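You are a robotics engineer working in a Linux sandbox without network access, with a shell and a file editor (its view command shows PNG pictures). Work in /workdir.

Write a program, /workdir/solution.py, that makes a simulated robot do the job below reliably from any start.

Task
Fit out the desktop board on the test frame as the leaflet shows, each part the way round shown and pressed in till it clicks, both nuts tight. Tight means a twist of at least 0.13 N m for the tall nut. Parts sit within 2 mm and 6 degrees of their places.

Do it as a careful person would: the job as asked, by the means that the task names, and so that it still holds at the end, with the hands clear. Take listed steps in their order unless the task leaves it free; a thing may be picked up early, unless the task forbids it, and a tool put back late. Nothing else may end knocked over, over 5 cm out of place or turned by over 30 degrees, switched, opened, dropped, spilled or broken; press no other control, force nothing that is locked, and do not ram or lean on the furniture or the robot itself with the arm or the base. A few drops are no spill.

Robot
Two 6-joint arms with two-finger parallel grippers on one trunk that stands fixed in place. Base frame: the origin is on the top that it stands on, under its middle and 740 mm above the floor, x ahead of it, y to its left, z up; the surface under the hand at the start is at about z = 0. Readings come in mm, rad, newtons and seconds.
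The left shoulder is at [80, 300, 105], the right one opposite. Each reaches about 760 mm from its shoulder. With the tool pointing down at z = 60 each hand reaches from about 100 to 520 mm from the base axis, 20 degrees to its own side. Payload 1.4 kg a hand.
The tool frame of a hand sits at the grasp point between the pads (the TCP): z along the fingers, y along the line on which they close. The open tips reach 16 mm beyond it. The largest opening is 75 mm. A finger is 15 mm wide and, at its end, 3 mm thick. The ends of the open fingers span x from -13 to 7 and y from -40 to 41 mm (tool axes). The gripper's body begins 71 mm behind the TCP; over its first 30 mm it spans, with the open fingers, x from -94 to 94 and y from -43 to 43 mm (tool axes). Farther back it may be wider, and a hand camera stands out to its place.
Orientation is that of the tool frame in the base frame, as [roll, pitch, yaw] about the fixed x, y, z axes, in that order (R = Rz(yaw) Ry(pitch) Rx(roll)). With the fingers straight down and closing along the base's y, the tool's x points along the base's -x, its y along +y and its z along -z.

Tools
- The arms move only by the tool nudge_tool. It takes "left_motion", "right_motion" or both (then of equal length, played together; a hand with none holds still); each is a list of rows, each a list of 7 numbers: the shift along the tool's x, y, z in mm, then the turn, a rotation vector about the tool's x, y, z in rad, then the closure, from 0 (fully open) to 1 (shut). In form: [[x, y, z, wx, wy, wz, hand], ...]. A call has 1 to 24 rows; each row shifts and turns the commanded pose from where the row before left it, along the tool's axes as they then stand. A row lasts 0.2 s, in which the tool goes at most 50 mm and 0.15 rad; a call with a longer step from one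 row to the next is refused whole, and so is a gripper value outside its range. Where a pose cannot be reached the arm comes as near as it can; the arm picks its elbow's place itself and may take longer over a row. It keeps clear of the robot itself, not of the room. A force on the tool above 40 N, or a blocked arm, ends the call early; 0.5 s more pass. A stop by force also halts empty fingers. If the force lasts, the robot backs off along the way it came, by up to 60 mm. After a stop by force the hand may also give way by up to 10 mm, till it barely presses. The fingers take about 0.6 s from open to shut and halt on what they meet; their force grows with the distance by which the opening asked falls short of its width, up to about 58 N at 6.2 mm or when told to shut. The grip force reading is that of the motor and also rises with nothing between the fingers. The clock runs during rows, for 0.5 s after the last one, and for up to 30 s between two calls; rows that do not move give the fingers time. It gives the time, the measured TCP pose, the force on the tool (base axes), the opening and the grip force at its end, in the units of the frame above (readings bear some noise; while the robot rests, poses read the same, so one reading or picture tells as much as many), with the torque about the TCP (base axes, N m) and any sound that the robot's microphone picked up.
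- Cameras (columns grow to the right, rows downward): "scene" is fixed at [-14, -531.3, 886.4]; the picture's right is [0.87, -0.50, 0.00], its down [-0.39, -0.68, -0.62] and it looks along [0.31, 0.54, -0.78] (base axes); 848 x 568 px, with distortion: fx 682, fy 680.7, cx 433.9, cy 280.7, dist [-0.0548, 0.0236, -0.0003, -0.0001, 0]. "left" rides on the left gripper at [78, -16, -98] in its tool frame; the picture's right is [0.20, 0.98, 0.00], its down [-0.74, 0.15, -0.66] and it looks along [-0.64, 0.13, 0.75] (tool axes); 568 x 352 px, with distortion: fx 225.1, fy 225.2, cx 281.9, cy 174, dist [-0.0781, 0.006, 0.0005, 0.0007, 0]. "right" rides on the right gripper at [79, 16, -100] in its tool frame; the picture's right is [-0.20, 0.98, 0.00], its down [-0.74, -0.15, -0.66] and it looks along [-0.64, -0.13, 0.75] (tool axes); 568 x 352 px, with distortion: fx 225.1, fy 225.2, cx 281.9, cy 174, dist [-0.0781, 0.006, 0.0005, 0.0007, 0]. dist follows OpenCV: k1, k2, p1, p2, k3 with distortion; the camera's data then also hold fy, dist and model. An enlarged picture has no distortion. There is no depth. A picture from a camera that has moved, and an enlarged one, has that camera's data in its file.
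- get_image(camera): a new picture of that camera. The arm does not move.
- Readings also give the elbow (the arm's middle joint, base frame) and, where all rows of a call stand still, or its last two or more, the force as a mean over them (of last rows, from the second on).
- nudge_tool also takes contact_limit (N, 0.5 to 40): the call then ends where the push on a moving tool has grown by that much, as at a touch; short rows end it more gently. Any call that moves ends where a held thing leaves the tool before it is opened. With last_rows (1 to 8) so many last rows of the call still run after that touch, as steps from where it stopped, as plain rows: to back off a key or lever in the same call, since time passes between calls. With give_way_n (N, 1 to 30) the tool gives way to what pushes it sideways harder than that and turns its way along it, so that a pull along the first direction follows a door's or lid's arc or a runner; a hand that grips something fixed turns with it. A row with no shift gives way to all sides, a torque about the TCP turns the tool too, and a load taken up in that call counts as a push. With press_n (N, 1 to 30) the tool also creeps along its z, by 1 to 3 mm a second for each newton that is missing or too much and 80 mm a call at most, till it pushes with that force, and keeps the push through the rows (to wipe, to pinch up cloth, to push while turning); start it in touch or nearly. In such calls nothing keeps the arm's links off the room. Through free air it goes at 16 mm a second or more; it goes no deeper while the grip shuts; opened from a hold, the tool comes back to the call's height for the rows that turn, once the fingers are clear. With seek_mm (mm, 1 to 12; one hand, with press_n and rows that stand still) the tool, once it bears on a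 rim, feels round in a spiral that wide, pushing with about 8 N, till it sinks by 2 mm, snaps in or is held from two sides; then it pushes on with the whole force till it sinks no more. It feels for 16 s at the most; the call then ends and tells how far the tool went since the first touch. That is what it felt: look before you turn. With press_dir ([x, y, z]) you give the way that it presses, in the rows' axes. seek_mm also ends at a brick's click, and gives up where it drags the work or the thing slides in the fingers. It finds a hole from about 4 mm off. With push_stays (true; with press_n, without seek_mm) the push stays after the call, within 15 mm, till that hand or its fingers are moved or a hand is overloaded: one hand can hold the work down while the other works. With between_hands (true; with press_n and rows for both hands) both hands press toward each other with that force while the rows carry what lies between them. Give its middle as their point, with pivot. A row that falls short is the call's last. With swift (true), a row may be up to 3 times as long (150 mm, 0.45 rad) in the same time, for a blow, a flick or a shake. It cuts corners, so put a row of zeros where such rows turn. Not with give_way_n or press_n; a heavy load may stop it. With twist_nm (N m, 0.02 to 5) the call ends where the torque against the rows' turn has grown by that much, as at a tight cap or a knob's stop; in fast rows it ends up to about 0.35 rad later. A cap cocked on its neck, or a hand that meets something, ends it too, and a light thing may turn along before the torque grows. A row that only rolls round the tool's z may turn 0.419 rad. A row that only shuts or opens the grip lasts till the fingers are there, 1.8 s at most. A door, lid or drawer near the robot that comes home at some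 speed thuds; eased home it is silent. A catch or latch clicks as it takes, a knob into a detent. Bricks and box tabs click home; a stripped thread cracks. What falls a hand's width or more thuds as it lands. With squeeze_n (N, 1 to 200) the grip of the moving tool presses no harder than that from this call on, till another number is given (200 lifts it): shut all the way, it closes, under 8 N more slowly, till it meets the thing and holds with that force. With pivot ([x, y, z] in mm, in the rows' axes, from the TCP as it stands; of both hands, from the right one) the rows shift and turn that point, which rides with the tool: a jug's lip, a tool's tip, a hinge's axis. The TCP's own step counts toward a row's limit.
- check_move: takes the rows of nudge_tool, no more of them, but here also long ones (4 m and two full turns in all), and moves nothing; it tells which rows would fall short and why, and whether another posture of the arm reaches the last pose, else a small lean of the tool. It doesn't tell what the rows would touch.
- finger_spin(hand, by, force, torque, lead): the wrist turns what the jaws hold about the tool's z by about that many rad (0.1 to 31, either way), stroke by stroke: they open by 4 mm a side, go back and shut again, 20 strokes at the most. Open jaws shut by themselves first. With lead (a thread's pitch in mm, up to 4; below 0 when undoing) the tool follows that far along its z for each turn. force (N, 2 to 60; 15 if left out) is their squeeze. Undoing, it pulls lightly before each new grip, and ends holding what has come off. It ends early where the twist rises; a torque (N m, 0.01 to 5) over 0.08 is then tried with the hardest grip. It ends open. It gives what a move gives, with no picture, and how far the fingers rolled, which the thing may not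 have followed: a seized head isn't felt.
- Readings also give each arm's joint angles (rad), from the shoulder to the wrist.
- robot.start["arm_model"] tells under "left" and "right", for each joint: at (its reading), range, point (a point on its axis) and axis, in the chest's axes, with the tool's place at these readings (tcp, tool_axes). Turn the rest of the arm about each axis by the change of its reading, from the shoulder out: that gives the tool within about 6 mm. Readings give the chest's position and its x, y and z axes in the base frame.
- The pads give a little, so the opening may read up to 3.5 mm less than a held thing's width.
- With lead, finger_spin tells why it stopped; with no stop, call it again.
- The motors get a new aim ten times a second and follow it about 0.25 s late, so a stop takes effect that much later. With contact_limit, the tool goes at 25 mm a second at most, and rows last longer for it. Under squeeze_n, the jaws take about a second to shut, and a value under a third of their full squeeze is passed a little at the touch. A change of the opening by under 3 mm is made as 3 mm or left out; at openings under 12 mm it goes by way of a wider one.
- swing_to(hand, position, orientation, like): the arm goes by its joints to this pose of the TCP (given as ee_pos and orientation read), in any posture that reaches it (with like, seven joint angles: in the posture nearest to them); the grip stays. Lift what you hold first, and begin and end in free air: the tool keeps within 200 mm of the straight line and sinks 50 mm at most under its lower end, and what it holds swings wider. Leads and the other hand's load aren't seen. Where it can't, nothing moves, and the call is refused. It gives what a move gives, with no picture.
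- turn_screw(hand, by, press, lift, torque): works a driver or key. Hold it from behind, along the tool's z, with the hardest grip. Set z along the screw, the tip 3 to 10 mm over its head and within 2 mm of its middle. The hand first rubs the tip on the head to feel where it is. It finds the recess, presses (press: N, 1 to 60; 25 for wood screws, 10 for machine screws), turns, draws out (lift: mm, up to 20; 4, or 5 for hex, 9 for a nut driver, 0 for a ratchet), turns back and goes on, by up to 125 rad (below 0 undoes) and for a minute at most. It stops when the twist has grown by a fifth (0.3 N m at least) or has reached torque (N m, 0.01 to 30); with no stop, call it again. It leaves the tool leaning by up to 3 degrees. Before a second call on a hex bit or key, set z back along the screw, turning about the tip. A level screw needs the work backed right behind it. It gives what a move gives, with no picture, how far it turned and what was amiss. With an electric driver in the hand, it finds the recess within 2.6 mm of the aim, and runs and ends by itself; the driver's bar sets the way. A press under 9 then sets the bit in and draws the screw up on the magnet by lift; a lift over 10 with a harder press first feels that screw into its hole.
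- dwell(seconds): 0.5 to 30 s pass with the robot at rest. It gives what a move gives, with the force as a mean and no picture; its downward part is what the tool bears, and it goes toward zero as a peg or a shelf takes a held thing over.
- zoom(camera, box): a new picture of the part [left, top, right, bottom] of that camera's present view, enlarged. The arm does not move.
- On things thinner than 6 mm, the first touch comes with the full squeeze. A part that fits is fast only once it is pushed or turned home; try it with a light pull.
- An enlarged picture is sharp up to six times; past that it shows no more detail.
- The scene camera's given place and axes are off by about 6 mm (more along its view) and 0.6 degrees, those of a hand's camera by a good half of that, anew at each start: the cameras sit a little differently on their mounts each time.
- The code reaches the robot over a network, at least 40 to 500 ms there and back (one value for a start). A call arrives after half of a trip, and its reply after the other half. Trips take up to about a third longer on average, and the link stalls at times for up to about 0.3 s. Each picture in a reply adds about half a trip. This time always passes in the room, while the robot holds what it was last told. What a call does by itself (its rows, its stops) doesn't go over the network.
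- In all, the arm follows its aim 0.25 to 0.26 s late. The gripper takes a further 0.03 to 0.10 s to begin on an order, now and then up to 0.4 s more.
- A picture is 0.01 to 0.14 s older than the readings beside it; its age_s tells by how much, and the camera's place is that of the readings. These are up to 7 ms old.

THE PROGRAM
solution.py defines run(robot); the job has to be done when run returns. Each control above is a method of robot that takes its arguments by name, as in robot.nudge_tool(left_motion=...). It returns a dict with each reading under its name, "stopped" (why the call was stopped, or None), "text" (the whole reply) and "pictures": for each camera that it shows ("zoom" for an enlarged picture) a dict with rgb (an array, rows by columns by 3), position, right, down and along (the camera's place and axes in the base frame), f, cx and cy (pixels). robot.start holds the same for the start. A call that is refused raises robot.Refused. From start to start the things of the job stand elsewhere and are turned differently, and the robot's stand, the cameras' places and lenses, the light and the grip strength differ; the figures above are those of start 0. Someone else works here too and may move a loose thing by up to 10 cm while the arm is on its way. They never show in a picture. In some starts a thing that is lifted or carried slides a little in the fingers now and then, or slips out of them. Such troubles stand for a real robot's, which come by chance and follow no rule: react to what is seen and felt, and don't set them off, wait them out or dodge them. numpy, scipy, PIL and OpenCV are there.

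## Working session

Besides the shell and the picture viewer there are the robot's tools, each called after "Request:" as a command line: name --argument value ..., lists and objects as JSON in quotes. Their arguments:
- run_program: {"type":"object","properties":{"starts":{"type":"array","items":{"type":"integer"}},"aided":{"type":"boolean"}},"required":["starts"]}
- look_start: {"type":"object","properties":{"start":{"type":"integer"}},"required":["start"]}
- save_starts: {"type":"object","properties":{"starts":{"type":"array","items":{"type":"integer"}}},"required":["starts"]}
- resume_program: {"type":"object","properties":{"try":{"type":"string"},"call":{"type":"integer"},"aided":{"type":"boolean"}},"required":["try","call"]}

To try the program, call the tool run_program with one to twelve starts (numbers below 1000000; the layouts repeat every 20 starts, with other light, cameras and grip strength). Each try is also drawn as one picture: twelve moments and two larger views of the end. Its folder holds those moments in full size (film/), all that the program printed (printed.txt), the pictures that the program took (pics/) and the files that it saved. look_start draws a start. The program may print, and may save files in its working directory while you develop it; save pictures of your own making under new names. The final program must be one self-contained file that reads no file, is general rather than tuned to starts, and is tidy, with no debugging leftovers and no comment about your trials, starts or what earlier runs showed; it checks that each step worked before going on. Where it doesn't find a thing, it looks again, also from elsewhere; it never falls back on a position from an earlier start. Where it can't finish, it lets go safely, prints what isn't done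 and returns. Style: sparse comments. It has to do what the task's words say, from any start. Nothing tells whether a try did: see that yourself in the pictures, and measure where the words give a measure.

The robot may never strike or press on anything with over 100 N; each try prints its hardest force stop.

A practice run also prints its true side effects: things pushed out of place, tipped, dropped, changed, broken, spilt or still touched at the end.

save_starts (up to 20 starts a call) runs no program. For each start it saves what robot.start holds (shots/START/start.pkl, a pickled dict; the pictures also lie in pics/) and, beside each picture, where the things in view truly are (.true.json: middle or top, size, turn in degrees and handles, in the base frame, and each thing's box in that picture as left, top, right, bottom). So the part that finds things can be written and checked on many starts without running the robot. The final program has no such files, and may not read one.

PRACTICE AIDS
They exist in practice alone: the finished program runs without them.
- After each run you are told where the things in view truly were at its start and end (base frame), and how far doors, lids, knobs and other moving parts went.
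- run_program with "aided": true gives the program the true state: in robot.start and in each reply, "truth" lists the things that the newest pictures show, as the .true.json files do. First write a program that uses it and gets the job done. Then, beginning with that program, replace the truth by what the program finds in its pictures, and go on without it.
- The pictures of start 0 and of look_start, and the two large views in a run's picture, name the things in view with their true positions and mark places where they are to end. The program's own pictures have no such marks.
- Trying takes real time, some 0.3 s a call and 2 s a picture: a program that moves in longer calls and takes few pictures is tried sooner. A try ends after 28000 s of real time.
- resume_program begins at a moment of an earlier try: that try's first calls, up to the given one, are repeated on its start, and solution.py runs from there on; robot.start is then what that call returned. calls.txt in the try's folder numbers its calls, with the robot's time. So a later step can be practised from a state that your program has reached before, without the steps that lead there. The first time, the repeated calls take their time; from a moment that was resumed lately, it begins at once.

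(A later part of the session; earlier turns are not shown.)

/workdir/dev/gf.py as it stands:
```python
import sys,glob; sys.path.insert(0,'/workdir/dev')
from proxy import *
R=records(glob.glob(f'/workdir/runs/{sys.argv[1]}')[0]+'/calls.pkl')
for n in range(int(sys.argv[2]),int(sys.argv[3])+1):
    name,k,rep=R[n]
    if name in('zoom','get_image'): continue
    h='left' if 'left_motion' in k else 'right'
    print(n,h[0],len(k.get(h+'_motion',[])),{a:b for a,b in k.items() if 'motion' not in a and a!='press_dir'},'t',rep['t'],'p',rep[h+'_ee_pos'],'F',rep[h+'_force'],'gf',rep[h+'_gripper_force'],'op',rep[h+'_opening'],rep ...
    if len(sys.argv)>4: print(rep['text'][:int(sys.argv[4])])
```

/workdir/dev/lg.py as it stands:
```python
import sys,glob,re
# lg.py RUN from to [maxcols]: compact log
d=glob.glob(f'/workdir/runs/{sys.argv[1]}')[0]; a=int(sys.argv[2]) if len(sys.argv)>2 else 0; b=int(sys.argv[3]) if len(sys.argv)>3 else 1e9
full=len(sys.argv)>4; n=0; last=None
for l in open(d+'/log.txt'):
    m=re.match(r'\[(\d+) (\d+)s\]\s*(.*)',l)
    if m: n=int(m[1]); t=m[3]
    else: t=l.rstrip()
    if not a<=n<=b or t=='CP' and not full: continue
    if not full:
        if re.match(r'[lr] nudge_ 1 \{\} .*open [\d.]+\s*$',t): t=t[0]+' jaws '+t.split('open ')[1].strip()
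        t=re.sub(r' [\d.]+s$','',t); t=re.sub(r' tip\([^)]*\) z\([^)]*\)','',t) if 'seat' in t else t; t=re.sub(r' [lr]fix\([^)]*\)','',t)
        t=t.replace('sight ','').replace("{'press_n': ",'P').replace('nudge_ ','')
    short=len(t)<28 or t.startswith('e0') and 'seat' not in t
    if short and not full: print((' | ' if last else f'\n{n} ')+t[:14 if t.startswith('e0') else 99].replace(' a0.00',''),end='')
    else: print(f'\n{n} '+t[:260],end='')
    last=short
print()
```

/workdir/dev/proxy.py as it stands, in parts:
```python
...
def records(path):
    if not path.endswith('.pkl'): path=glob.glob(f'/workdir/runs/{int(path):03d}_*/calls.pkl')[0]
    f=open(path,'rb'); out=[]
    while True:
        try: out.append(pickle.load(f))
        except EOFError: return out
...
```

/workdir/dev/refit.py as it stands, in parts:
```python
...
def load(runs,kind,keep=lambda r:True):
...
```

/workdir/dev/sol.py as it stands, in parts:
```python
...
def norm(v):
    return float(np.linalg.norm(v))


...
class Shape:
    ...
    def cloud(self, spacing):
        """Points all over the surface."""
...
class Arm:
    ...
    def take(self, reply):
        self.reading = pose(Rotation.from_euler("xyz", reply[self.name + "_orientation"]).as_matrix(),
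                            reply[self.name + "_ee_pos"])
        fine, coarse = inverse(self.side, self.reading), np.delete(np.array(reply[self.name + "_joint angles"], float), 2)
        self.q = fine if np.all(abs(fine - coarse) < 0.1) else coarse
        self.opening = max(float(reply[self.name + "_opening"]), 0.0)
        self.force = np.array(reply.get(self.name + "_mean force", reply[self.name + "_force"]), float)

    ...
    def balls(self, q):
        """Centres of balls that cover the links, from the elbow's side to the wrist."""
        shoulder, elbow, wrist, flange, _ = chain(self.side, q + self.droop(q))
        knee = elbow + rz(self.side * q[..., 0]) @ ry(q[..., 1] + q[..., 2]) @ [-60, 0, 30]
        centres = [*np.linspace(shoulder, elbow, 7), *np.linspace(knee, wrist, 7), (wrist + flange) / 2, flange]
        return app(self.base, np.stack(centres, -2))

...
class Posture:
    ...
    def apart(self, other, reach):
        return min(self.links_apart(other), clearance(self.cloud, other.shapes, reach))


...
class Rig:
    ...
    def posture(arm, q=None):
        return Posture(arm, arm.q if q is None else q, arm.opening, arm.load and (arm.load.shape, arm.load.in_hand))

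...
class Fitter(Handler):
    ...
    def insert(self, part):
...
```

```bash
cd /workdir; python3 dev/lg.py 022_start1 420 596 | cut -c1-170 | grep -v "^[0-9]* [lr] jaws" | head -70; python3 dev/lg.py 022_start0 440 490 | cut -c1-170
```

```text
421 e0.88 a0.00 c0.44 seat(-0.3 1.0 33.1 -0.5 -0.3 0.4)
427 e0.89 a0.82 c0.51 seat(-1.2 -1.3 14.2 -0.1 0.1 -0.9)
432 e0.86 a0.82 c0.50 seat(0.5 0.1 13.0 0.4 -0.2 -0.3)
433 r 10 P6} tip (7.4 22.5 46.2) F (2 1 5) open 15.4  
437 e0.88 a0.84 c0.45 seat(0.0 0.1 3.8 0.2 -0.1 -0.4)
437 -- let_go nut | r jaws 33.4 | -- tighten nut | r jaws 28.3
445 e0.86 a0.91 c0.63 seat(0.2 -0.3 4.5 -0.0 0.0 -1.5)
448 e0.85 a0.91 c0.54 seat(0.3 -0.5 4.8 -0.1 0.1 -2.4)
450 r 1 {'squeeze_n': 15} tip (8.6 21.5 49.3) F (1 1 2) open 15.4  
451 r 24 {'twist_nm': 0.25} tip (8.5 22.1 48.7) F (2 1 2) open 15.4  
455 e0.84 a0.90 c0.55 seat(0.3 -0.5 4.7 0.2 0.1 -1.6)
457 r 1 {'squeeze_n': 15} tip (8.4 22.2 48.9) F (-0 -0 0) open 16.1  
458 r 24 {'twist_nm': 0.25} tip (8.3 22.7 48.3) F (2 1 1) open 15.4  
462 e0.85 a0.91 c0.53 seat(0.3 -0.6 4.4 0.1 0.1 -1.5)
464 r 1 {'squeeze_n': 15} tip (8.3 21.8 49.3) F (1 1 1) open 16.1  
465 r 24 {'twist_nm': 0.25} tip (8.5 21.7 48.6) F (-4 -3 -0) open 16.1  
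469 e0.85 a0.91 c0.54 seat(0.4 -0.6 4.1 0.2 0.1 -0.7)
471 r 1 {'squeeze_n': 15} tip (8.7 21.7 48.9) F (-0 0 0) open 16.1  
472 r 24 {'twist_nm': 0.25} tip (8.1 22.4 48.4) F (4 2 3) open 16.1  
476 e0.86 a0.91 c0.49 seat(0.4 -0.5 3.7 0.2 0.1 -0.4)
478 r 1 {'squeeze_n': 15} tip (8.5 21.4 49.1) F (-0 -0 0) open 15.1  
479 r 24 {'twist_nm': 0.25} tip (8.2 22.3 47.8) F (1 -1 5) open 15.1  
483 e0.85 a0.90 c0.54 seat(0.3 -0.5 3.3 0.2 0.2 -0.1)
485 r 1 {'squeeze_n': 15} tip (8.6 22.0 47.0) F (0 0 -0) open 16.1  
486 r 24 {'twist_nm': 0.25} tip (8.2 22.8 46.9) F (6 2 4) open 15.6  
490 e0.81 a0.88 c0.53 seat(0.3 -0.4 3.0 0.0 0.3 0.1)
492 r 1 {'squeeze_n': 15} tip (8.6 21.8 47.4) F (1 1 1) open 16.3  
493 r 24 {'twist_nm': 0.25} tip (7.6 23.3 46.5) F (5 3 5) open 16.3  
497 e0.83 a0.91 c0.51 seat(0.4 -0.5 2.6 0.2 0.1 0.4)
499 r 1 {'squeeze_n': 15} tip (8.4 22.6 48.2) F (1 1 1) open 15.6  
500 r 24 {'twist_nm': 0.25} tip (8.1 23.1 46.4) F (5 2 6) open 15.4  
504 e0.86 a0.91 c0.50 seat(0.3 -0.4 2.1 0.2 0.2 0.8)
506 r 1 {'squeeze_n': 15} tip (8.9 21.2 46.9) F (1 0 1) open 15.8  
507 r 24 {'twist_nm': 0.25} tip (8.5 22.0 46.2) F (4 1 5) open 15.4  
511 e0.85 a0.91 c0.53 seat(0.2 -0.4 1.5 0.2 0.2 1.1)
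513 r 1 {'squeeze_n': 15} tip (8.2 21.5 47.6) F (1 1 1) open 16.1  
514 r 24 {'twist_nm': 0.25} tip (8.1 22.3 44.2) F (4 1 4) open 15.8  
518 e0.85 a0.91 c0.54 seat(0.2 -0.4 1.3 0.1 0.1 1.2)
520 r 1 {'squeeze_n': 15} tip (8.7 21.7 47.1) F (-1 -0 0) open 16.1  
521 r 24 {'twist_nm': 0.25} tip (8.3 22.2 44.7) F (6 2 4) open 15.4  
525 e0.86 a0.91 c0.51 seat(0.2 -0.3 1.2 0.1 0.2 1.4)
527 r 1 {'squeeze_n': 15} tip (8.5 21.3 46.1) F (-1 -1 -0) open 15.8  
528 r 24 {'twist_nm': 0.25} tip (7.7 23.0 44.4) F (4 2 5) open 16.1  
532 e0.85 a0.90 c0.51 seat(0.3 -0.4 1.2 0.1 0.1 1.7)
534 r 1 {'squeeze_n': 15} tip (8.3 21.8 46.5) F (0 -0 -0) open 16.3  
535 r 24 {'twist_nm': 0.25} tip (8.0 22.8 44.6) F (5 3 5) open 16.1  
539 e0.84 a0.91 c0.52 seat(0.2 -0.3 1.2 0.2 0.2 1.9)
541 r 1 {'squeeze_n': 15} tip (8.7 20.6 46.8) F (0 -0 1) open 15.8  
542 r 24 {'twist_nm': 0.25} tip (7.3 23.2 44.4) F (7 3 4) open 16.1  
546 e0.85 a0.91 c0.52 seat(0.3 -0.4 1.2 0.2 0.1 2.1)
548 r 1 {'squeeze_n': 15} tip (8.6 21.1 45.7) F (-0 -0 0) open 15.4  
549 r 24 {'twist_nm': 0.25} tip (8.3 22.1 43.9) F (-4 -4 0) open 15.4  
553 e0.84 a0.92 c0.52 seat(0.2 -0.3 0.9 0.1 0.1 2.3)
555 r 1 {'squeeze_n': 200} tip (8.6 21.0 45.3) F (1 1 2) open 15.4  
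556 r 24 {'twist_nm': 0.25} tip (9.5 21.6 45.2) F (-4 -3 -0) open 14.6 stopped in row 19 (right hand): the torque grew by the amount asked; the co 
560 e0.83 a0.91 c0.52 seat(0.4 -0.5 1.0 0.2 0.2 2.3)
562 r 1 {'squeeze_n': 200} tip (9.6 20.3 46.2) F (2 2 2) open 14.6  
563 r 24 {'twist_nm': 0.25} tip (8.9 20.7 46.2) F (4 5 3) open 14.6 stopped in row 3 (right hand): the torque grew by the amount asked; the com 
567 e0.79 a0.92 c0.52 seat(0.5 -0.6 1.1 0.2 0.1 2.8)
568 ## nut: the nut does not come tight
568 -- withdraw 
572 inspect nut e0.89 c0.64 at (8.3 21.1 12.2) z (-0.00 -0.00 1.00)
573 -- tighten nut | r jaws 27.6
578 e0.80 a0.86 c0.61 seat(0.3 -0.4 0.8 0.3 -0.2 7.5)
581 e0.82 a0.88 c0.55 seat(0.3 -0.4 0.8 0.2 0.1 8.6)
583 r 1 {'squeeze_n': 200} tip (9.0 21.4 45.5) F (-3 -2 -0) open 15.4  
584 r 24 {'twist_nm': 0.25} tip (8.2 21.8 45.8) F (3 5 3) open 14.6 stopped in row 3 (right hand): the torque grew by the amount asked; the com 
588 e0.84 a0.91 c0.50 seat(0.3 -0.4 0.8 0.2 0.1 8.9)
590 r 1 {'squeeze_n': 200} tip (8.9 21.0 45.8) F (2 2 1) open 15.6  

440 e0.87 c0
442 r 1 {'squeeze_n': 9} tip (-159.7 -55.9 130.2) F (-0 0 1) open 15.2  
443 r 1 {'squeeze_n': 200} tip (-159.7 -55.9 130.2) F (-0 -0 -0) open 14.9  
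444 l jaws 22.8 | e0.88 c0
446 plan nut -0.4 ['r tip(-1 0 30) z(0.0 -0.0 -1.0) w17.8']
446 -- hover nut
450 e0.81 a0.00 c0.42 seat(1.2 -1.3 27.9 -1.0 -0.8 0.0)
454 e0.86 a0.84 c0.48 seat(-1.0 -1.4 13.9 -0.3 0.4 0.1)
457 e0.86 a0.85 c0.46 seat(0.3 -0.7 12.1 0.2 -0.1 0.2)
460 e0.87 a0.84 c0.46 seat(0.3 -0.8 14.6 0.3 -0.1 0.6)
463 e0.87 a0.83 c0.47 seat(0.3 -0.8 14.7 0.3 -0.1 0.9)
466 e0.87 a0.85 c0.48 seat(0.3 -0.9 14.7 0.3 -0.1 1.2)
469 e0.87 a0.84 c0.45 seat(0.3 -0.9 14.7 0.3 -0.0 1.5)
472 e0.86 a0.84 c0.48 seat(0.3 -1.0 14.6 0.3 -0.0 1.8)
475 e0.87 a0.84 c0.46 seat(0.3 -1.0 14.6 0.3 -0.0 2.2)
476 ## nut: the nut does not line up with its socket
476 -- withdraw 
477 e0.85 a0.00 c0.40 seat(0.2 -0.9 14.7 0.3 -0.0 2.2)
477 plan nut -0.1 ['r tip(-1 1 32) z(0.0 -0.0 -1.0) w17.8']
477 -- hover nut
481 e0.87 a0.00 c0.53 seat(0.8 0.6 33.2 0.6 0.1 -0.8)
487 e0.87 a0.86 c0.65 seat(-1.0 -1.4 15.0 -0.7 0.7 0.1)
```

```bash
cd /workdir; python3 dev/lg.py 022_start4 925 1160 | cut -c1-180 | grep -v "^[0-9]* [lr] jaws" | head -90; grep -n snap runs/022_start4/log.txt | cut -c1-30 | tr '\n' ' ';  grep -n heard runs/022_start1/log.txt | sed 's/ nudge.*{.heard/ /' | tr '\n' ' '
```

```text
925 e0.82 a0.77 c0.70 seat(0.0 0.1 0.2 0.0 -0.2 0.7)
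925 ## ok boot stick 0.1 0.2 0.2
925 ## > beeper
926 l 12 {} tip (37.3 491.5 213.1) F (-1 -0 -4) open 16.6  {'hardest press of base, trunk or arm so far': '39 N'}
927 r 9 {} tip (28.1 -325.4 41.1) F (5 1 0) open 24.5  {'hardest press of base, trunk or arm so far': '39 N'}
929 r 8 {} tip (76.7 -373.7 38.9) F (2 -2 1) open 24.5  {'hardest press of base, trunk or arm so far': '39 N'}
930 inspect beeper e0.84 c0.49 at (29.8 -360.8 -15.2) z (-0.98 -0.21 0.01)
930 plan beeper 3.8 ['r tip(1 -2 5) z(0.2 -0.9 0.3) w10.8', 'l tip(1 -0 13) z(0.3 -0.1 -1.0) w12']
930 -- grasp beeper
931 r 1 {} tip (78.3 -373.5 39.9) F (-0 -0 1) open 20.4  {'hardest press of base, trunk or arm so far': '39 N'}
932 r 10 {} tip (32.3 -356.8 8.7) F (-6 1 -0) open 20.4  {'hardest press of base, trunk or arm so far': '39 N'}
933 e0.87 a0.91 c0
934 r 4 {} tip (25.7 -361.0 -5.7) F (4 0 -0) open 20.4  {'hardest press of base, trunk or arm so far': '39 N'}
935 e0.88 a0.88 c0
936 r 7 {} tip (22.8 -362.8 -17.5) F (4 -1 1) open 20.4  {'hardest press of base, trunk or arm so far': '39 N'}
937 r 1 {'squeeze_n': 9} tip (23.2 -363.3 -17.8) F (1 -0 0) open 11.8  {'hardest press of base, trunk or arm so far': '39 N'}
938 r 1 {'squeeze_n': 200} tip (23.0 -363.7 -17.7) F (0 0 0) open 11.0  {'hardest press of base, trunk or arm so far': '39 N'}
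939 r 6 {} tip (23.8 -363.4 11.0) F (-0 -0 -2) open 11.0  {'hardest press of base, trunk or arm so far': '39 N'}
940 e0.82 c0
940 plan beeper 3.6 ['r tip(1 -3 6) z(0.3 -0.9 0.3) w10.8', 'l tip(2 -0 14) z(0.5 -0.0 -0.9) w12']
940 -- hand_over beeper
941 r 16 {} tip (-71.4 106.1 153.0) F (4 2 2) open 11.0  {'hardest press of base, trunk or arm so far': '39 N'}
942 l 1 {} tip (36.6 491.1 214.1) F (-2 -1 -3) open 23.5  {'hardest press of base, trunk or arm so far': '39 N'}
943 l 24 {} tip (-90.0 125.9 244.0) F (-1 -2 2) open 23.5  {'hardest press of base, trunk or arm so far': '39 N'}
944 l 3 {} tip (-111.8 118.3 167.6) F (-2 -2 -0) open 23.5  {'hardest press of base, trunk or arm so far': '39 N'}
946 e0.83 c0
947 l 7 {} tip (-90.9 107.4 157.7) F (-4 -3 1) open 23.5  {'hardest press of base, trunk or arm so far': '39 N'}
949 e0.77 c0
950 l 7 {} tip (-78.3 106.1 154.4) F (-3 -2 1) open 23.5  {'hardest press of base, trunk or arm so far': '39 N'}
951 l 1 {'squeeze_n': 9} tip (-78.4 105.7 154.4) F (0 1 -1) open 11.8  {'hardest press of base, trunk or arm so far': '39 N'}
952 l 1 {'squeeze_n': 200} tip (-78.3 105.5 154.3) F (-1 0 1) open 11.5  {'hardest press of base, trunk or arm so far': '39 N'}
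953 r 1 {} tip (-73.1 107.1 152.5) F (2 2 1) open 25.2  {'hardest press of base, trunk or arm so far': '39 N'}
954 r 4 {} tip (-65.9 79.7 179.1) F (-1 -0 -2) open 25.2  {'hardest press of base, trunk or arm so far': '39 N'}
955 e0.70 c0
955 plan beeper 0.1 ['l tip(-0 -0 13) z(0.5 -0.0 -0.9) w12']
955 -- hover beeper
956 r 12 {} tip (31.6 -382.1 205.0) F (4 -2 4) open 25.2  {'hardest press of base, trunk or arm so far': '39 N'}
957 l 24 {} tip (63.2 30.2 138.2) F (0 -1 2) open 11.5  {'hardest press of base, trunk or arm so far': '39 N'}
958 l 2 {} tip (67.8 27.6 48.0) F (-2 3 1) open 11.5  {'hardest press of base, trunk or arm so far': '39 N'}
959 e0.76 a0.00 c0.69 seat(1.5 2.6 34.1 -0.6 -0.3 -0.1)
960 l 7 {} tip (66.4 24.2 28.7) F (0 0 1) open 11.5  {'hardest press of base, trunk or arm so far': '39 N'}
961 r 15 {} tip (146.9 -70.7 103.8) F (4 2 1) open 25.2  {'hardest press of base, trunk or arm so far': '39 N'}
965 e0.90 a0.71 c0.64 seat(0.6 -0.9 14.1 0.1 -0.2 -2.4)
966 l 8 {} tip (66.0 25.2 26.0) F (1 -0 2) open 11.5  {'hardest press of base, trunk or arm so far': '39 N'}
970 e0.88 a0.69 c0.68 seat(-0.6 -0.3 11.7 -0.4 0.3 -0.3)
971 l 9 {} tip (65.8 24.6 28.7) F (1 -0 1) open 11.5  {'hardest press of base, trunk or arm so far': '39 N'}
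975 e0.89 a0.70 c0.66 seat(-0.4 -0.2 14.8 0.2 -0.1 0.0)
976 l 8 {} tip (67.0 26.1 23.7) F (2 -4 1) open 11.5  {'hardest press of base, trunk or arm so far': '39 N'}
980 e0.88 a0.70 c0.71 seat(-0.7 -0.2 9.3 0.1 -0.2 -0.1)
981 l 10 P6} tip (65.7 24.9 23.3) F (2 -4 0) open 11.5  {'hardest press of base, trunk or arm so far': '39 N'}
985 e0.89 a0.70 c0.70 seat(-0.7 -0.0 9.2 0.1 -0.2 -0.2)
986 l 3 {} tip (66.2 23.9 27.3) F (0 1 -3) open 11.5  {'hardest press of base, trunk or arm so far': '39 N'}
990 e0.87 a0.70 c0.66 seat(0.2 -1.1 13.0 -0.7 -0.3 -0.0)
991 l 9 {} tip (65.1 24.9 28.8) F (-0 0 2) open 11.5  {'hardest press of base, trunk or arm so far': '39 N'}
995 e0.90 a0.71 c0.66 seat(-0.7 0.2 15.6 -0.2 -0.0 0.0)
996 l 8 {} tip (66.2 24.6 31.4) F (-3 5 -2) open 11.5  {'hardest press of base, trunk or arm so far': '39 N'}
1000 e0.82 a0.71 c0.65 seat(0.1 -0.1 17.2 0.9 0.3 0.1)
1001 l 8 {} tip (66.3 26.8 24.6) F (1 -2 2) open 11.5  {'hardest press of base, trunk or arm so far': '39 N'}
1005 e0.87 a0.69 c0.67 seat(-0.6 1.5 10.3 0.2 0.1 0.1)
1006 l 9 {} tip (66.3 24.9 26.1) F (1 -1 1) open 11.5  {'hardest press of base, trunk or arm so far': '39 N'}
1010 e0.85 a0.69 c0.67 seat(0.6 0.1 12.2 -0.4 -0.1 0.1)
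1011 l 10 P6} tip (66.7 25.6 22.6) F (1 -1 1) open 11.5  {'hardest press of base, trunk or arm so far': '39 N'}
1015 e0.83 a0.68 c0.74 seat(0.3 0.4 8.7 -0.5 -0.4 -0.0)
1016 l 3 {} tip (66.9 25.0 26.3) F (2 -3 -1) open 11.5  {'hardest press of base, trunk or arm so far': '39 N'}
1020 e0.88 a0.68 c0.65 seat(1.0 -0.2 11.8 -0.8 -0.3 0.1)
1021 l 9 {} tip (65.8 25.3 28.3) F (-1 -1 1) open 11.5  {'hardest press of base, trunk or arm so far': '39 N'}
1025 e0.89 a0.69 c0.63 seat(0.2 1.1 14.7 0.1 0.0 -0.1)
1026 l 8 {} tip (66.0 24.4 30.3) F (-0 1 2) open 11.5  {'hardest press of base, trunk or arm so far': '39 N'}
1030 e0.87 a0.71 c0.64 seat(0.5 0.2 16.6 0.5 0.1 -0.2)
1031 l 8 {} tip (66.5 26.5 26.2) F (2 -3 2) open 11.5  {'hardest press of base, trunk or arm so far': '39 N'}
1035 e0.87 a0.69 c0.68 seat(-0.4 0.6 11.6 0.2 0.2 0.0)
1036 l 10 P6} tip (65.8 25.6 25.5) F (1 -2 -1) open 11.5  {'hardest press of base, trunk or arm so far': '39 N'}
1040 e0.87 a0.69 c0.66 seat(-0.4 0.6 11.6 -0.2 0.1 0.0)
1041 l 3 {} tip (66.8 24.1 29.4) F (-0 1 -2) open 11.5  {'hardest press of base, trunk or arm so far': '39 N'}
1045 e0.89 a0.71 c0.66 seat(0.8 -0.7 15.4 0.2 -0.2 -0.1)
1046 l 8 {} tip (65.0 26.3 25.2) F (2 -2 0) open 11.5  {'hardest press of base, trunk or arm so far': '39 N'}
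1050 e0.86 a0.70 c0.68 seat(-1.3 1.6 11.2 -0.0 0.1 -0.0)
1051 l 9 {} tip (66.3 26.0 26.7) F (0 0 1) open 11.5  {'hardest press of base, trunk or arm so far': '39 N'}
1055 e0.87 a0.70 c0.67 seat(-0.1 0.1 13.1 -0.6 -0.3 -0.0)
1056 l 10 P6} tip (66.1 25.2 26.4) F (-0 -0 2) open 11.5  {'hardest press of base, trunk or arm so far': '39 N'}
1060 e0.86 a0.69 c0.67 seat(-0.0 -0.1 12.5 -0.8 -0.2 -0.0)
1061 l 3 {} tip (66.8 24.9 28.2) F (-1 1 -2) open 11.5  {'hardest press of base, trunk or arm so far': '39 N'}
1061 ## beeper: the beeper does not enter its socket
1061 -- withdraw 
1062 l 6 {} tip (67.5 24.5 56.7) F (1 0 -2) open 11.5  {'hardest press of base, trunk or arm so far': '39 N'}
1063 e0.73 c0
1063 plan beeper 0.1 ['l tip(-1 -0 13) z(0.5 -0.0 -0.9) w12']
1063 -- hover beeper
1064 r 15 {} tip (31.4 -381.0 203.7) F (-4 0 -4) open 25.2  {'hardest press of base, trunk or arm so far': '39 N'}
269:[550 867s]   l nudge_ 8 {' 309:[624 953s]   r nudge_ 8 {' 376:[736 1092s]   r nudge_ 8 { 440:[828 1188s]   l nudge_ 8 { 510:[918 1290s]   r nudge_ 8 { 799:[1454 1780s]   r nudge_ 8  872:[1541 1904s]   r nudge_ 8  320:[656 1101s]   r ': 'snap'} 574:[1172 1756s]   r ': 'snap'} 690:[1425 2070s]   r ': 'snap'} 735:[1508 2188s]   r ': 'snap'} 763:[1567 2261s]   r ': 'snap'} 813:[1659 2420s]   l ': 'snap'} 866:[1745 2546s]   r ': 'pop'} 902:[1860 2693s]   r ': 'snap'} 940:[1923 2788s]   r ': 'pop'} 950:[1955 2836s]   r ': 'snap'} 1014:[2066 3012s]   r ': 'pop'} 1023:[2091 3051s]   r ': 'snap'} 
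```

View /workdir/runs/022_start1/film.png

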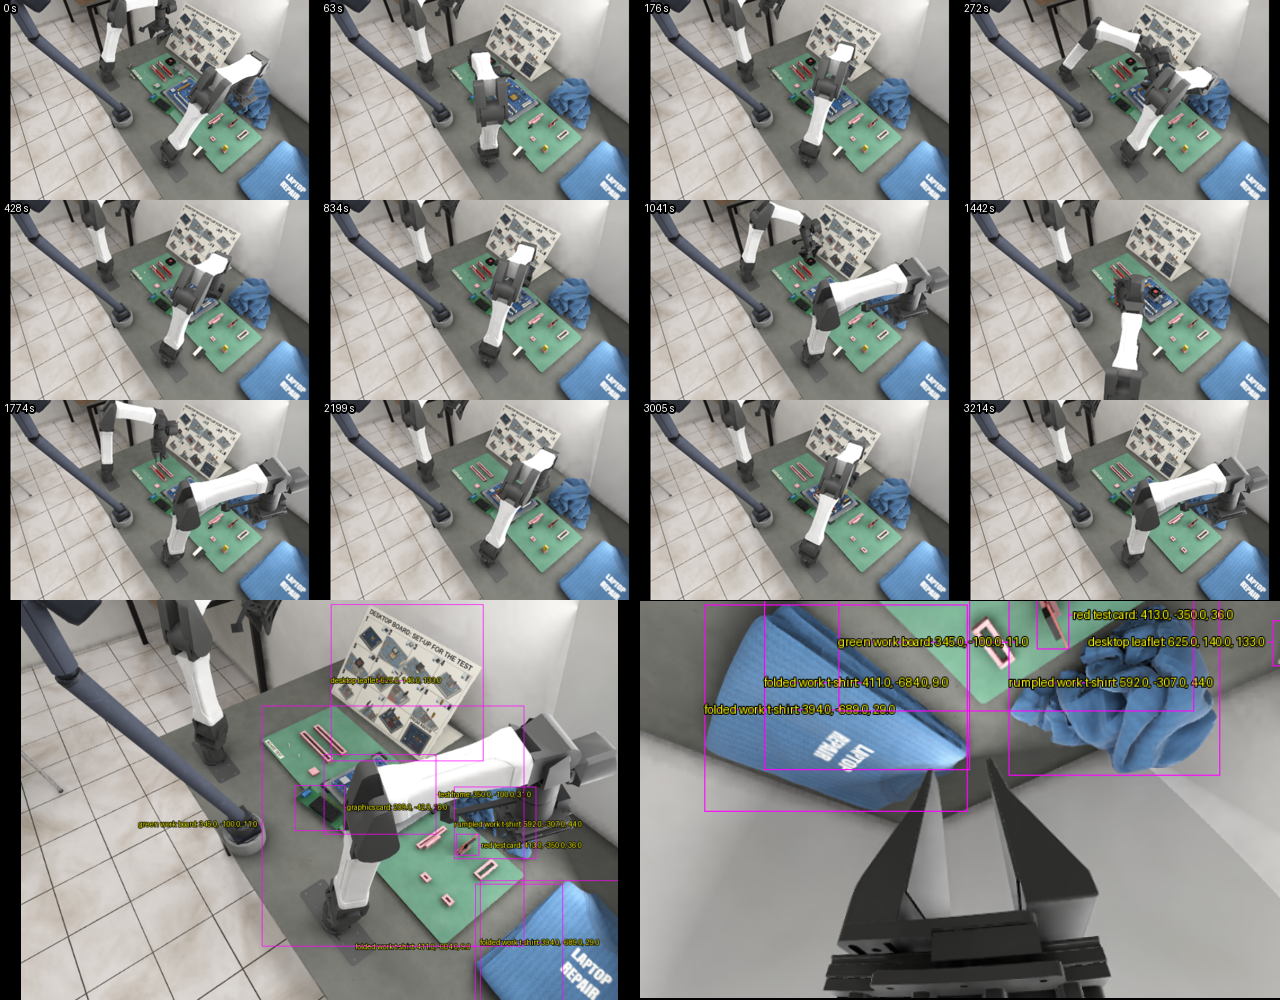

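```bash
cd /workdir; for s in 0 1 4 10; do echo "== $s"; grep "hardest" runs/022_start$s/log.txt | sed "s/{'hardest.*: /H/" | awk '{k=$NF $(NF-1); if(k!=p) print; p=k}' | cut -c1-150 | head -5;  awk '/## >/{part=$5} /heard/{print part, prev; print "   ", $0} {prev=$0}' runs/022_start$s/log.txt | sed "s/{'hardest.*//; s/nudge_//; s/tip ([^)]*)//" | cut -c1-110 | paste - - | tr -s ' \t' ' ' | cut -c1-200 | head -8; done; python3 dev/lg.py 022_start0 140 245 | grep -E "P[0-9]|seat" | cut -c1-100 | tail -22
```

```text
== 0
fan [637 1178s] l 8 {'press_n': 14} F (2 -2 14) open 49.2 [638 1181s] l 8 {'press_n': 22} F (3 -1 21) open 49.2 {'heard': 'snap'}
memory [765 1382s] l 8 {'press_n': 30} F (-1 -4 28) open 5.9 [766 1384s] l 6 {'press_n': 1} F (-4 3 9) open 5.9 {'heard': 'snap'}
memory [795 1428s] -- hand_over memory stick [796 1434s] l 11 {} F (2 1 -0) open 22.8 {'heard': 'pop'}
memory [914 1622s] sight e0.81 a0.78 c0.64 seat(0.3 -0.2 2.1 -1.7 -0.6 0.1) tip(0.1 -51.9 18.1) z(-0.00 0.01 [915 1625s] r 2 {} F (1 6 1) open 5.9 {'heard': 'snap'}
memory [924 1640s] -- hand_over memory stick [925 1644s] l 11 {} F (-3 -2 -5) open 23.1 {'heard': 'pop'}
memory [1078 1948s] sight e0.78 a0.74 c0.62 seat(-1.4 0.2 37.2 -0.1 -2.1 -0.7) tip(0.0 -0.6 16.7) z(0.01 0.0 [1079 1953s] l 9 {} F (1 -0 23) open 5.9 {'heard': 'snap'}
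== 1
fan [655 1099s] r 8 {'press_n': 14} F (1 1 14) open 0.0 [656 1101s] r 8 {'press_n': 22} F (2 1 21) open 0.0 {'heard': 'snap'}
memory [1170 1751s] sight e0.75 a0.81 c0.61 seat(0.1 0.4 2.2 1.8 1.3 0.3) tip(0.1 53.6 16.1) z(0.01 -0.00 -1 [1172 1756s] r 8 {'press_n': 14} F (0 2 13) open 6.2 {'heard': 'snap'}
memory [1423 2052s] sight e0.53 a0.48 c0.26 seat(0.0 0.8 1.8 3.4 0.3 0.4) tip(0.3 52.4 12.4) z(0.02 -0.05 -1 [1425 2070s] r 8 {'press_n': 14} F (-0 2 13) open 6.2 {'heard': 'snap'}
power [1507 2186s] r 8 {'press_n': 14} F (5 1 13) open 9.6 [1508 2188s] r 8 {'press_n': 22} F (4 1 19) open 9.6 {'heard': 'snap'}
boot [1566 2258s] r 8 {'press_n': 14} F (3 3 14) open 8.4 [1567 2261s] r 8 {'press_n': 22} F (1 3 20) open 8.4 {'heard': 'snap'}
beeper [1658 2414s] sight e0.78 a0.70 c0.69 seat(0.2 0.3 8.9 0.5 0.5 -0.1) tip(0.4 -4.3 14.7) z(0.06 -0.49 - [1659 2420s] l 10 {'press_n': 6} F (6 -4 6) open 11.3 {'heard': 'snap'}
beeper [1744 2544s] r 1 {'squeeze_n': 200} F (-3 -2 -0) open 11.3 [1745 2546s] r 6 {} F (-2 -2 -3) open 11.3 {'heard': 'pop'}
beeper [1859 2688s] sight e0.75 a0.74 c0.57 seat(-0.6 -0.3 8.6 0.5 0.9 -0.8) tip(-0.4 0.6 12.1) z(-0.01 0.02 [1860 2693s] r 10 {'press_n': 6} F (5 2 6) open 11.3 {'heard': 'snap'}
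== 4
[777 1152s]   r nudge_ 12 {} tip (15.0 -211.9 104.1) F (0 1 2) open 61.9 stopped in row 12 (right hand): the force on the tool passed its limit at 4 {
[804 1166s]   l nudge_ 1 {} tip (35.6 -90.1 58.8) F (-5 11 -3) open 9.6  H'39 N'}
[828 1188s]   l nudge_ 8 {'press_n': 22} tip (33.8 -89.6 16.0) F (-4 0 20) open 9.6  {'heard': 'snap', 'hardest press of base, trunk or arm so far': '
[829 1190s]   l nudge_ 6 {'press_n': 1} tip (34.7 -90.0 18.6) F (-6 7 6) open 9.6  H'39 N'}
[918 1290s]   r nudge_ 8 {'press_n': 22} tip (68.2 -42.0 32.2) F (0 3 20) open 8.6  {'heard': 'snap', 'hardest press of base, trunk or arm so far': '3
fan [549 864s] l 8 {'press_n': 14} F (3 -3 13) open 49.0 [550 867s] l 8 {'press_n': 22} F (1 -1 20) open 49.2 {'heard': 'snap'}
memory [623 950s] r 8 {'press_n': 14} F (1 1 13) open 6.0 [624 953s] r 8 {'press_n': 22} F (-1 0 21) open 6.0 {'heard': 'snap'}
memory [734 1088s] sight e0.70 a0.82 c0.48 seat(-0.1 0.3 2.0 1.4 1.7 0.1) tip(0.2 52.3 16.4) z(0.02 -0.00 -1 [736 1092s] r 8 {'press_n': 14} F (0 3 13) open 6.0 {'heard': 'snap'}
power [827 1186s] l 8 {'press_n': 14} F (-2 -3 12) open 9.6 [828 1188s] l 8 {'press_n': 22} F (-4 0 20) open 9.6 {'heard': 'snap', 'hardest press of base, trunk 
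boot [917 1288s] r 8 {'press_n': 14} F (2 3 13) open 8.4 [918 1290s] r 8 {'press_n': 22} F (0 3 20) open 8.6 {'heard': 'snap', 'hardest press of base, trunk o
beeper [1453 1778s] r 1 {} F (-6 -5 2) open 11.5 [1454 1780s] r 8 {'press_n': 14} F (2 -1 13) open 11.5 {'heard': 'snap', 'hardest press of base, trun
beeper [1513 1859s] -- withdraw [1514 1861s] r 6 {} F (-1 -1 -1) open 11.5 {'heard': 'pop', 'hardest press of base, trunk or arm so f
beeper [1540 1900s] sight e0.64 a0.64 c0.62 seat(0.0 0.2 2.2 1.9 -0.1 -0.6) tip(0.0 0.7 9.0) z(-0.03 0.02 -1 [1541 1904s] r 8 {'press_n': 14} F (1 3 14) open 11.5 {'heard': 'snap', 'hardest press of b
== 10
163 e0.87 a0.77 c0.79 seat(0.0 -0.2 -0.3 0.5 -0.0 0.3)
166 e0.86 a0.79 c0.76 seat(0.0 -0.2 -0.3 0.7 -0.0 0.4)
168 r 8 P14} tip (7.4 -17.2 5.5) F (3 2 14) open 0.0  
169 r 8 P22} tip (7.0 -17.2 4.3) F (3 1 21) open 0.0  
170 r 8 P30} tip (5.1 -18.4 -0.4) F (3 -1 28) open 0.0  
171 r 6 P1} tip (7.4 -16.8 6.4) F (-3 -4 9) open 0.0  
177 e0.85 a0.80 c0.70 seat(-0.3 -0.1 -0.1 -0.3 0.1 -0.0)
194 e0.81 a0.00 c0.72 seat(-3.2 -1.2 36.6 0.4 0.2 -0.3)
200 e0.80 a0.84 c0.71 seat(0.2 -1.0 16.7 -0.3 -0.2 -0.1)
205 e0.80 a0.86 c0.69 seat(-0.3 2.1 13.0 0.1 0.1 0.1)
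210 e0.80 a0.85 c0.70 seat(0.4 1.3 14.8 -0.0 -0.0 0.1)
215 e0.80 a0.85 c0.70 seat(0.6 1.1 13.2 -0.0 -0.0 0.1)
220 e0.80 a0.86 c0.69 seat(-0.1 1.2 13.0 0.0 0.0 0.1)
225 e0.80 a0.85 c0.70 seat(-0.7 0.9 13.7 0.0 0.1 0.0)
230 e0.80 a0.85 c0.71 seat(-0.0 -0.3 15.8 -0.1 -0.1 -0.1)
231 l 11 P6} tip (7.8 -19.1 22.8) F (2 -2 3) open 53.5  
235 e0.79 a0.86 c0.68 seat(-0.1 -0.1 0.1 -0.1 -0.2 -0.1)
236 l 8 P14} tip (7.2 -19.5 22.1) F (1 -1 13) open 53.5  
237 l 8 P22} tip (7.3 -19.0 20.8) F (1 -0 21) open 53.5  
238 l 8 P30} tip (6.2 -17.9 15.7) F (-1 2 26) open 53.5  
239 l 6 P1} tip (7.7 -20.2 22.8) F (-4 4 7) open 53.5  
245 e0.80 a0.86 c0.71 seat(0.2 -0.5 0.2 0.1 -0.1 0.4)
```

```bash
cd /workdir; sed -i "s/if not a<=n<=b or/t=re.sub(r\",? ?'hardest press[^}]*\",'',t).replace(' {} ',' ').replace('  {}','')\n    if re.match(r'[lr] nudge_ \\\\d+ tip.*open [\\\\d.]+ *\$',t) and 'nudge_ 1 ' not in t: continue\n    if not a<=n<=b or/; s/nudge_ 1 \\\\{\\\\} /nudge_ 1 /" dev/lg.py; python3 dev/lg.py 022_start4 743 862 | cut -c1-210 | head -48; python3 dev/gf.py 022_start4 776 777 1700 | tail -24 | grep -v -E "chest|torque|opening|gripper"
```

```text
743 e0.69 a0.85 c0.51 seat(-0.0 0.2 0.2 -0.0 -0.5 0.0)
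743 ## ok memory stick 0.2 0.3 0.5
743 ## > power module
748 inspect power module e0.89 c0.58 at (-18.2 -305.5 -16.6) z (-0.95 -0.30 -0.01)
748 plan power module 4.3 ['r tip(0 2 9) z(0.0 1.0 -0.0) w52', 'l tip(0 -6 23) z(0.0 -0.5 -0.9) w46']
748 -- grasp power module | r jaws 67.4 | e0.91 a0.88 c0 | e0.91 a0.89 c0 | r jaws 51.1 | r jaws 50.9 | e0.83 c0
758 plan power module 3.7 ['r tip(-0 3 10) z(0.0 1.0 0.0) w52', 'l tip(2 0 20) z(0.3 0.0 -1.0) w10.6']
758 -- hand_over power module | l jaws 22.8 | e0.72 c0 | e0.72 c0 | l jaws 10.1 | l jaws 9.6 | r jaws 65.0 | e0.72 c0
772 plan power module 1.2 ['l tip(1 -0 19) z(0.3 -0.0 -1.0) w10.6']
772 -- hover power module
775 e0.79 a0.00 c0.57 seat(-1.1 1.9 33.6 0.1 -0.2 -0.1)
777 r 12 tip (15.0 -211.9 104.1) F (0 1 2) open 61.9 stopped in row 12 (right hand): the force on the tool passed its limit at 4 {'the left forearm leant on something, up to 40 N': ''}
779 e0.81 a0.88 c0.59 seat(-11.1 14.5 10.3 4.4 2.1 -2.9)
780 l 11 tip (22.0 -77.1 32.1) F (1 -3 -0) open 9.6  {'the left forearm leant on something, up to 9 N': ''}
782 e0.80 a0.87 c0.59 seat(-11.2 14.7 10.7 4.2 2.4 -1.7)
783 l 11 tip (22.1 -76.7 31.7) F (2 -2 -1) open 9.6  {'the left forearm leant on something, up to 7 N': ''}
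785 e0.81 a0.88 c0.59 seat(-11.2 14.7 10.7 4.2 2.4 -1.7)
786 l 11 tip (22.1 -76.7 31.7) F (-0 -2 0) open 9.6  {'the left forearm leant on something, up to 7 N': ''}
788 e0.81 a0.89 c0.59 seat(-11.2 14.6 10.7 4.2 2.4 -1.7)
789 l 11 tip (22.1 -76.7 31.7) F (1 -2 -0) open 9.6  {'the left forearm leant on something, up to 7 N': ''}
791 e0.80 a0.88 c0.59 seat(-11.2 14.6 10.7 4.2 2.4 -1.7)
792 l 11 tip (22.1 -76.7 31.7) F (1 -2 -0) open 9.6  {'the left forearm leant on something, up to 7 N': ''}
794 e0.81 a0.88 c0.59 seat(-11.2 14.6 10.6 4.1 2.4 -1.7)
795 l 11 tip (22.1 -76.7 31.7) F (-0 -2 -0) open 9.6  {'the left forearm leant on something, up to 7 N': ''}
797 e0.81 a0.88 c0.59 seat(-11.2 14.6 10.7 4.1 2.4 -1.7)
798 l 11 tip (22.1 -76.7 31.7) F (0 -1 0) open 9.6  {'the left forearm leant on something, up to 7 N': ''}
800 e0.80 a0.88 c0.59 seat(-11.2 14.6 10.7 4.1 2.4 -1.7)
801 l 11 tip (22.1 -76.7 31.8) F (0 -1 -1) open 9.6  {'the left forearm leant on something, up to 7 N': ''}
801 ## power module: the power module does not line up with its socket
801 -- withdraw 
802 e0.81 a0.00 c0.57 seat(-11.2 14.6 10.8 4.1 2.4 -1.6)
802 plan power module 1.2 ['l tip(1 0 19) z(0.3 0.0 -1.0) w10.6']
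802 -- hover power module
803 r 11 tip (30.6 -378.2 201.4) F (-4 2 -5) open 65.3  {'the left forearm leant on something, up to 11 N': ''}
804 l jaws 9.6
805 e0.80 a0.00 c0.57 seat(3.4 -0.5 37.6 -0.8 -0.8 0.7)
811 e0.82 a0.78 c0.64 seat(0.7 1.6 14.4 0.2 -0.2 0.0)
816 e0.84 a0.76 c0.64 seat(-0.2 1.0 9.8 1.0 0.2 0.0)
821 e0.77 a0.78 c0.64 seat(0.1 0.2 12.0 0.1 -0.1 0.0)
822 l 10 P6} tip (33.3 -88.3 25.8) F (2 -6 5) open 9.6
826 e0.82 a0.76 c0.62 seat(0.0 0.6 6.2 0.3 -0.6 -0.0)
827 l 8 P14} tip (34.4 -89.7 20.6) F (-2 -3 12) open 9.6
828 l 8 P22} tip (33.8 -89.6 16.0) F (-4 0 20) open 9.6  {'heard': 'snap'}
829 l 6 P1} tip (34.7 -90.0 18.6) F (-6 7 6) open 9.6
829 -- let_go power module | l jaws 16.6
835 e0.80 a0.78 c0.62 seat(0.1 0.3 0.7 -0.1 -1.4 -0.0)
835 -- regrip power module | -- grasp power module | r jaws 26.4
t: 1152.0
left_ee_pos: [330.5, -119.9, 78.6]
left_orientation: [-3.037, -0.201, -0.051]
left_force: [-2.3, 5.1, -2.1]
left_joint angles: [1.15, 0.888, 0.0, 0.784, 1.471, 1.796, -2.03]
left_elbow: [152.0, 95.1, 271.0]
right_ee_pos: [311.0, -273.8, 151.6]
right_orientation: [-2.976, 1.0, -2.115]
right_force: [0.4, 0.9, 1.5]
right_joint angles: [-0.328, -0.534, 0.0, 2.316, 0.791, 0.684, -0.988]
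right_elbow: [-48.1, -263.1, 332.0]
right joints allow a turn about the tool's z of: [3.491, -1.047]
the left forearm leant on something, up to 40 N
hardest press of base, trunk or arm so far: 39 N
stops so far: 1, the hardest at 46 N
stopped in row 12 (right hand): the force on the tool passed its limit at 46 N (the readings are from after the stop) (hand on the other arm); the commanded pose is now the measured one
```

```bash
cd /workdir; python3 dev/lg.py 022_start1 1574 1740 | cut -c1-190 | head -60; python3 dev/lg.py 022_start4 1440 1470 | cut -c1-150;python3 dev/lg.py 022_start4 1538 1552 | cut -c1-150
```

```text
1574 e0.80 a0.72 c0.71 seat(0.0 0.1 0.2 0.2 -0.5 0.1)
1574 ## ok boot stick 0.2 0.2 0.5
1574 ## > beeper
1579 inspect beeper e0.88 c0.71 at (-49.6 -191.7 -14.5) z (0.99 -0.10 -0.01)
1579 plan beeper 4.5 ['r tip(1 -2 5) z(0.2 -0.9 0.3) w10.8', 'l tip(-1 2 14) z(-0.1 0.5 -0.9) w12']
1579 -- grasp beeper | r jaws 20.4 | e0.77 c0 | e0.77 c0 | r jaws 3.6 | r jaws 2.9 | e0.64 c0
1589 plan beeper 3.3 ['r tip(1 -3 4) z(0.2 -1.0 0.2) w10.8', 'l tip(0 2 14) z(0.0 0.5 -0.9) w12']
1589 -- hand_over beeper | l jaws 23.8 | e0.64 c0 | e0.72 c0
1597 ## beeper: the left arm cannot go straight there
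1597 -- withdraw  | e0.63 c0
1599 plan beeper 3.1 ['r tip(0 3 4) z(-0.2 1.0 0.2) w10.8', 'l tip(1 -2 14) z(0.1 -0.5 -0.9) w12']
1599 -- hand_over beeper | l jaws 23.8 | e0.68 c0 | e0.70 c0 | l jaws 12.0 | l jaws 11.5 | r jaws 17.0 | e0.87 c0
1614 plan beeper 0.2 ['l tip(0 -4 15) z(0.1 -0.5 -0.9) w12']
1614 -- hover beeper
1617 e0.82 a0.00 c0.72 seat(1.8 6.2 26.0 0.5 1.1 0.8)
1623 e0.57 a0.46 c0.62 seat(-4.8 1.5 18.4 5.3 -0.1 -2.7)
1628 e0.43 a0.46 c0.55 seat(-1.5 -2.1 10.4 21.5 4.5 -1.8)
1632 e0.44 a0.44 c0.56 seat(-1.8 -2.4 10.6 21.8 4.5 -1.6)
1632 ## beeper: the beeper is not seen at its socket
1632 -- withdraw  | e0.73 c0
1634 plan beeper 0.3 ['l tip(1 -5 14) z(0.1 -0.5 -0.9) w12']
1634 -- hover beeper
1637 e0.82 a0.00 c0.73 seat(1.8 -10.4 23.2 0.9 3.9 1.5)
1643 e0.79 a0.72 c0.70 seat(5.1 1.5 11.0 0.7 -1.1 -0.7)
1648 e0.82 a0.70 c0.69 seat(1.8 2.3 10.4 0.2 -0.8 -0.4)
1653 e0.90 a0.71 c0.70 seat(0.9 -0.1 13.6 -1.0 -0.6 -0.2)
1658 e0.78 a0.70 c0.69 seat(0.2 0.3 8.9 0.5 0.5 -0.1)
1659 l 10 P6} tip (67.8 21.7 15.4) F (6 -4 6) open 11.3  {'heard': 'snap'}
1663 e0.76 a0.69 c0.68 seat(-0.0 0.4 1.5 1.1 0.4 0.2)
1664 l 8 P14} tip (68.1 21.8 15.3) F (2 0 14) open 11.3  
1665 l 8 P22} tip (67.9 21.7 13.4) F (-0 4 22) open 11.3  
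1666 l 8 P30} tip (66.4 23.1 5.2) F (-2 7 27) open 11.3  
1667 l 6 P1} tip (68.6 20.9 16.1) F (-6 8 10) open 11.3  
1667 -- let_go beeper | l jaws 28.3
1673 e0.79 a0.70 c0.70 seat(-0.1 0.5 1.4 1.9 -0.1 -0.0)
1673 -- regrip beeper | -- grasp beeper | r jaws 28.1
1677 e0.73 a0.83 c0.70 seat(-0.0 0.8 1.4 2.5 0.0 -0.1)
1679 e0.69 a0.83 c0.69 seat(-0.0 0.9 1.5 2.7 0.1 -0.3)
1681 r jaws 11.5 | r jaws 11.5
1687 e0.75 a0.71 c0.52 seat(-0.4 0.5 0.8 3.6 0.3 -3.7)
1689 r 8 P14} tip (66.7 28.2 12.1) F (3 -2 14) open 11.5  
1690 r 8 P22} tip (66.0 28.0 10.4) F (1 -4 21) open 11.5  
1691 r 8 P30} tip (63.9 27.2 4.0) F (1 -5 28) open 11.5  
1692 r 6 P1} tip (66.7 28.2 13.1) F (-3 -5 9) open 11.5  
1692 -- let_go beeper | r jaws 28.3
1698 e0.63 a0.73 c0.75 seat(-0.4 0.2 0.9 1.3 1.1 -2.9)
1698 -- regrip beeper | -- grasp beeper | r jaws 28.3
1702 e0.65 a0.85 c0.74 seat(-0.2 0.4 1.0 2.0 0.9 -2.5)
1704 e0.64 a0.83 c0.72 seat(-0.3 0.6 1.0 2.4 0.8 -2.6)
1706 r jaws 11.5 | r jaws 11.5
1712 e0.69 a0.72 c0.52 seat(-0.5 0.3 1.1 2.0 1.1 -4.5)
1714 r 8 P14} tip (66.2 27.5 15.1) F (3 -2 14) open 11.5  
1715 r 8 P22} tip (66.0 27.4 13.9) F (2 -4 22) open 11.5  
1716 r 8 P30} tip (63.8 26.3 6.8) F (1 -6 28) open 11.5  
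1720 r 6 P1} tip (66.4 27.9 15.9) F (-3 -5 11) open 11.5  
1720 -- let_go beeper | r jaws 28.3
1726 e0.64 a0.76 c0.76 seat(-0.5 0.0 0.9 0.5 1.5 -4.5)
1726 -- regrip beeper | -- grasp beeper | r jaws 28.3
1731 e0.18 a0.31 c0.53 seat(-0.4 -0.1 0.8 0.8 1.6 -4.3)

1440 r jaws 28.1
1442 e0.68 a0.78 c0.64 seat(-0.0 0.1 2.6 0.6 0.3 -0.5)
1444 e0.69 a0.78 c0.65 seat(-0.1 0.4 2.7 1.4 0.6 -0.5)
1446 r jaws 11.5 | r jaws 11.5
1452 e0.78 a0.65 c0.63 seat(-0.1 0.9 2.9 1.9 0.1 -1.8)
1453 r jaws 11.5
1454 r 8 P14} tip (66.2 26.8 13.4) F (2 -1 13) open 11.5  {'heard': 'snap'}
1455 r 6 P1} tip (66.3 26.9 14.7) F (-3 -4 4) open 11.5
1455 -- let_go beeper | r jaws 28.3
1461 e0.71 a0.78 c0.75 seat(-0.4 0.8 0.7 3.3 1.2 -1.6)
1461 -- regrip beeper | -- grasp beeper | r jaws 28.3
1466 e0.52 a0.62 c0.71 seat(-0.3 0.8 1.0 2.5 1.0 -1.9)
1468 e0.57 a0.62 c0.69 seat(-0.2 0.5 1.2 2.1 0.9 -2.0)
1470 r jaws 11.5

1540 e0.64 a0.64 c0.62 seat(0.0 0.2 2.2 1.9 -0.1 -0.6)
1541 r 8 P14} tip (68.6 24.3 10.6) F (1 3 14) open 11.5  {'heard': 'snap'}
1542 r 6 P1} tip (68.7 24.6 11.6) F (-5 -4 4) open 11.5
1542 -- let_go beeper | r jaws 28.3
1548 e0.58 a0.78 c0.63 seat(0.2 -0.5 0.4 -3.2 -1.4 0.2)
1548 -- regrip beeper | -- grasp beeper | r jaws 28.3 | r jaws 28.3
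```

```bash
cd /workdir; cat > dev/col.py <<'EOF'
import sys,glob; sys.path.insert(0,'/workdir/dev')
from hooks import *
d=glob.glob(f'/workdir/runs/{sys.argv[1]}')[0]; n=int(sys.argv[2])
cp=[f for f in sorted(glob.glob(d+'/cp/*.pkl')) if int(f[-8:-4])<=n][-1]
r=pickle.load(open(cp,'rb')); R=records(d+'/calls.pkl')
for a in r.arms: a.fix=HERE
for m in (n-1,n,n+3):
    if 'left_ee_pos' not in R[m][2]: continue
    for a in r.arms: a.take(R[m][2])
    L,Q=[r.posture(a) for a in r.arms]
    D=np.linalg.norm(L.balls[:,None]-Q.balls,axis=-1); i,j=np.unravel_index(D.argmin(),D.shape)
    print(m,'apart',round(L.apart(Q,50),1),'balls',i,j,D.min().round(),end=' | ')
    for A,B,nm in((L,Q,'Lhand'),(Q,L,'Rhand')):
        D=np.linalg.norm(A.cloud[:,None]-B.balls,axis=-1); i,j=np.unravel_index(D.argmin(),D.shape); print(nm,app(inv(A.tool),A.cloud[i]).round(),'ball',j,D.min().round(),end=' | ')
    print()
    if m==n:
        for a,P in zip(r.arms,(L,Q)): print(a.q,app(inv(a.base),P.balls[[6,7,10,13,14,15]]).round().tolist())
print(np.array(R[n][1].get('right_motion',R[n][1].get('left_motion')))[-3:])
EOF
python3 dev/col.py 022_start4 777; ls runs/022_start4/film runs/022_start4/pics | head -20; grep -E "^ *77[5-9]" runs/022_start4/calls.txt | cut -c1-200
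```

```text
776 apart 50 balls 15 3 229.0 | Lhand [-95.  47. -86.] ball 1 176.0 | Rhand [ 105.   32. -127.] ball 13 205.0 | 
777 apart 41.6 balls 13 14 214.0 | Lhand [-95.  47. -86.] ball 0 181.0 | Rhand [-87.  55. -50.] ball 15 94.0 | 
[ 1.15  0.89  0.78  1.47  1.8  -2.03] [[150.0, 92.0, 270.0], [165.0, 59.0, 326.0], [207.0, -39.0, 313.0], [249.0, -138.0, 300.0], [250.0, -138.0, 263.0], [250.0, -139.0, 226.0]]
[-0.33 -0.53  2.31  0.79  0.68 -0.99] [[-46.0, -263.0, 334.0], [-6.0, -276.0, 386.0], [93.0, -311.0, 361.0], [192.0, -346.0, 337.0], [209.0, -352.0, 304.0], [226.0, -358.0, 272.0]]
780 apart 40.7 balls 13 14 213.0 | Lhand [-95.  47. -86.] ball 0 180.0 | Rhand [-87.  54. -49.] ball 15 93.0 | 
[[ 4.72 15.   12.17 -0.06 -0.06 -0.11  0.13]
 [ 4.13 15.18 12.2  -0.05 -0.07 -0.11  0.13]
 [ 3.51 15.41 12.05 -0.05 -0.07 -0.11  0.13]]
runs/022_start4/film:
00_0s.png
01_58s.png
02_139s.png
03_228s.png
04_358s.png
05_561s.png
06_778s.png
07_1016s.png
08_1254s.png
09_1546s.png
10_1904s.png
11_2273s.png

runs/022_start4/pics:
000_left.json
000_left.png
000_right.json
000_right.png
000_scene.json
775 1146.7 s zoom
776 1148.6 s nudge_tool
777 1152.0 s nudge_tool
778 1152.0 s zoom
779 1152.2 s zoom
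```

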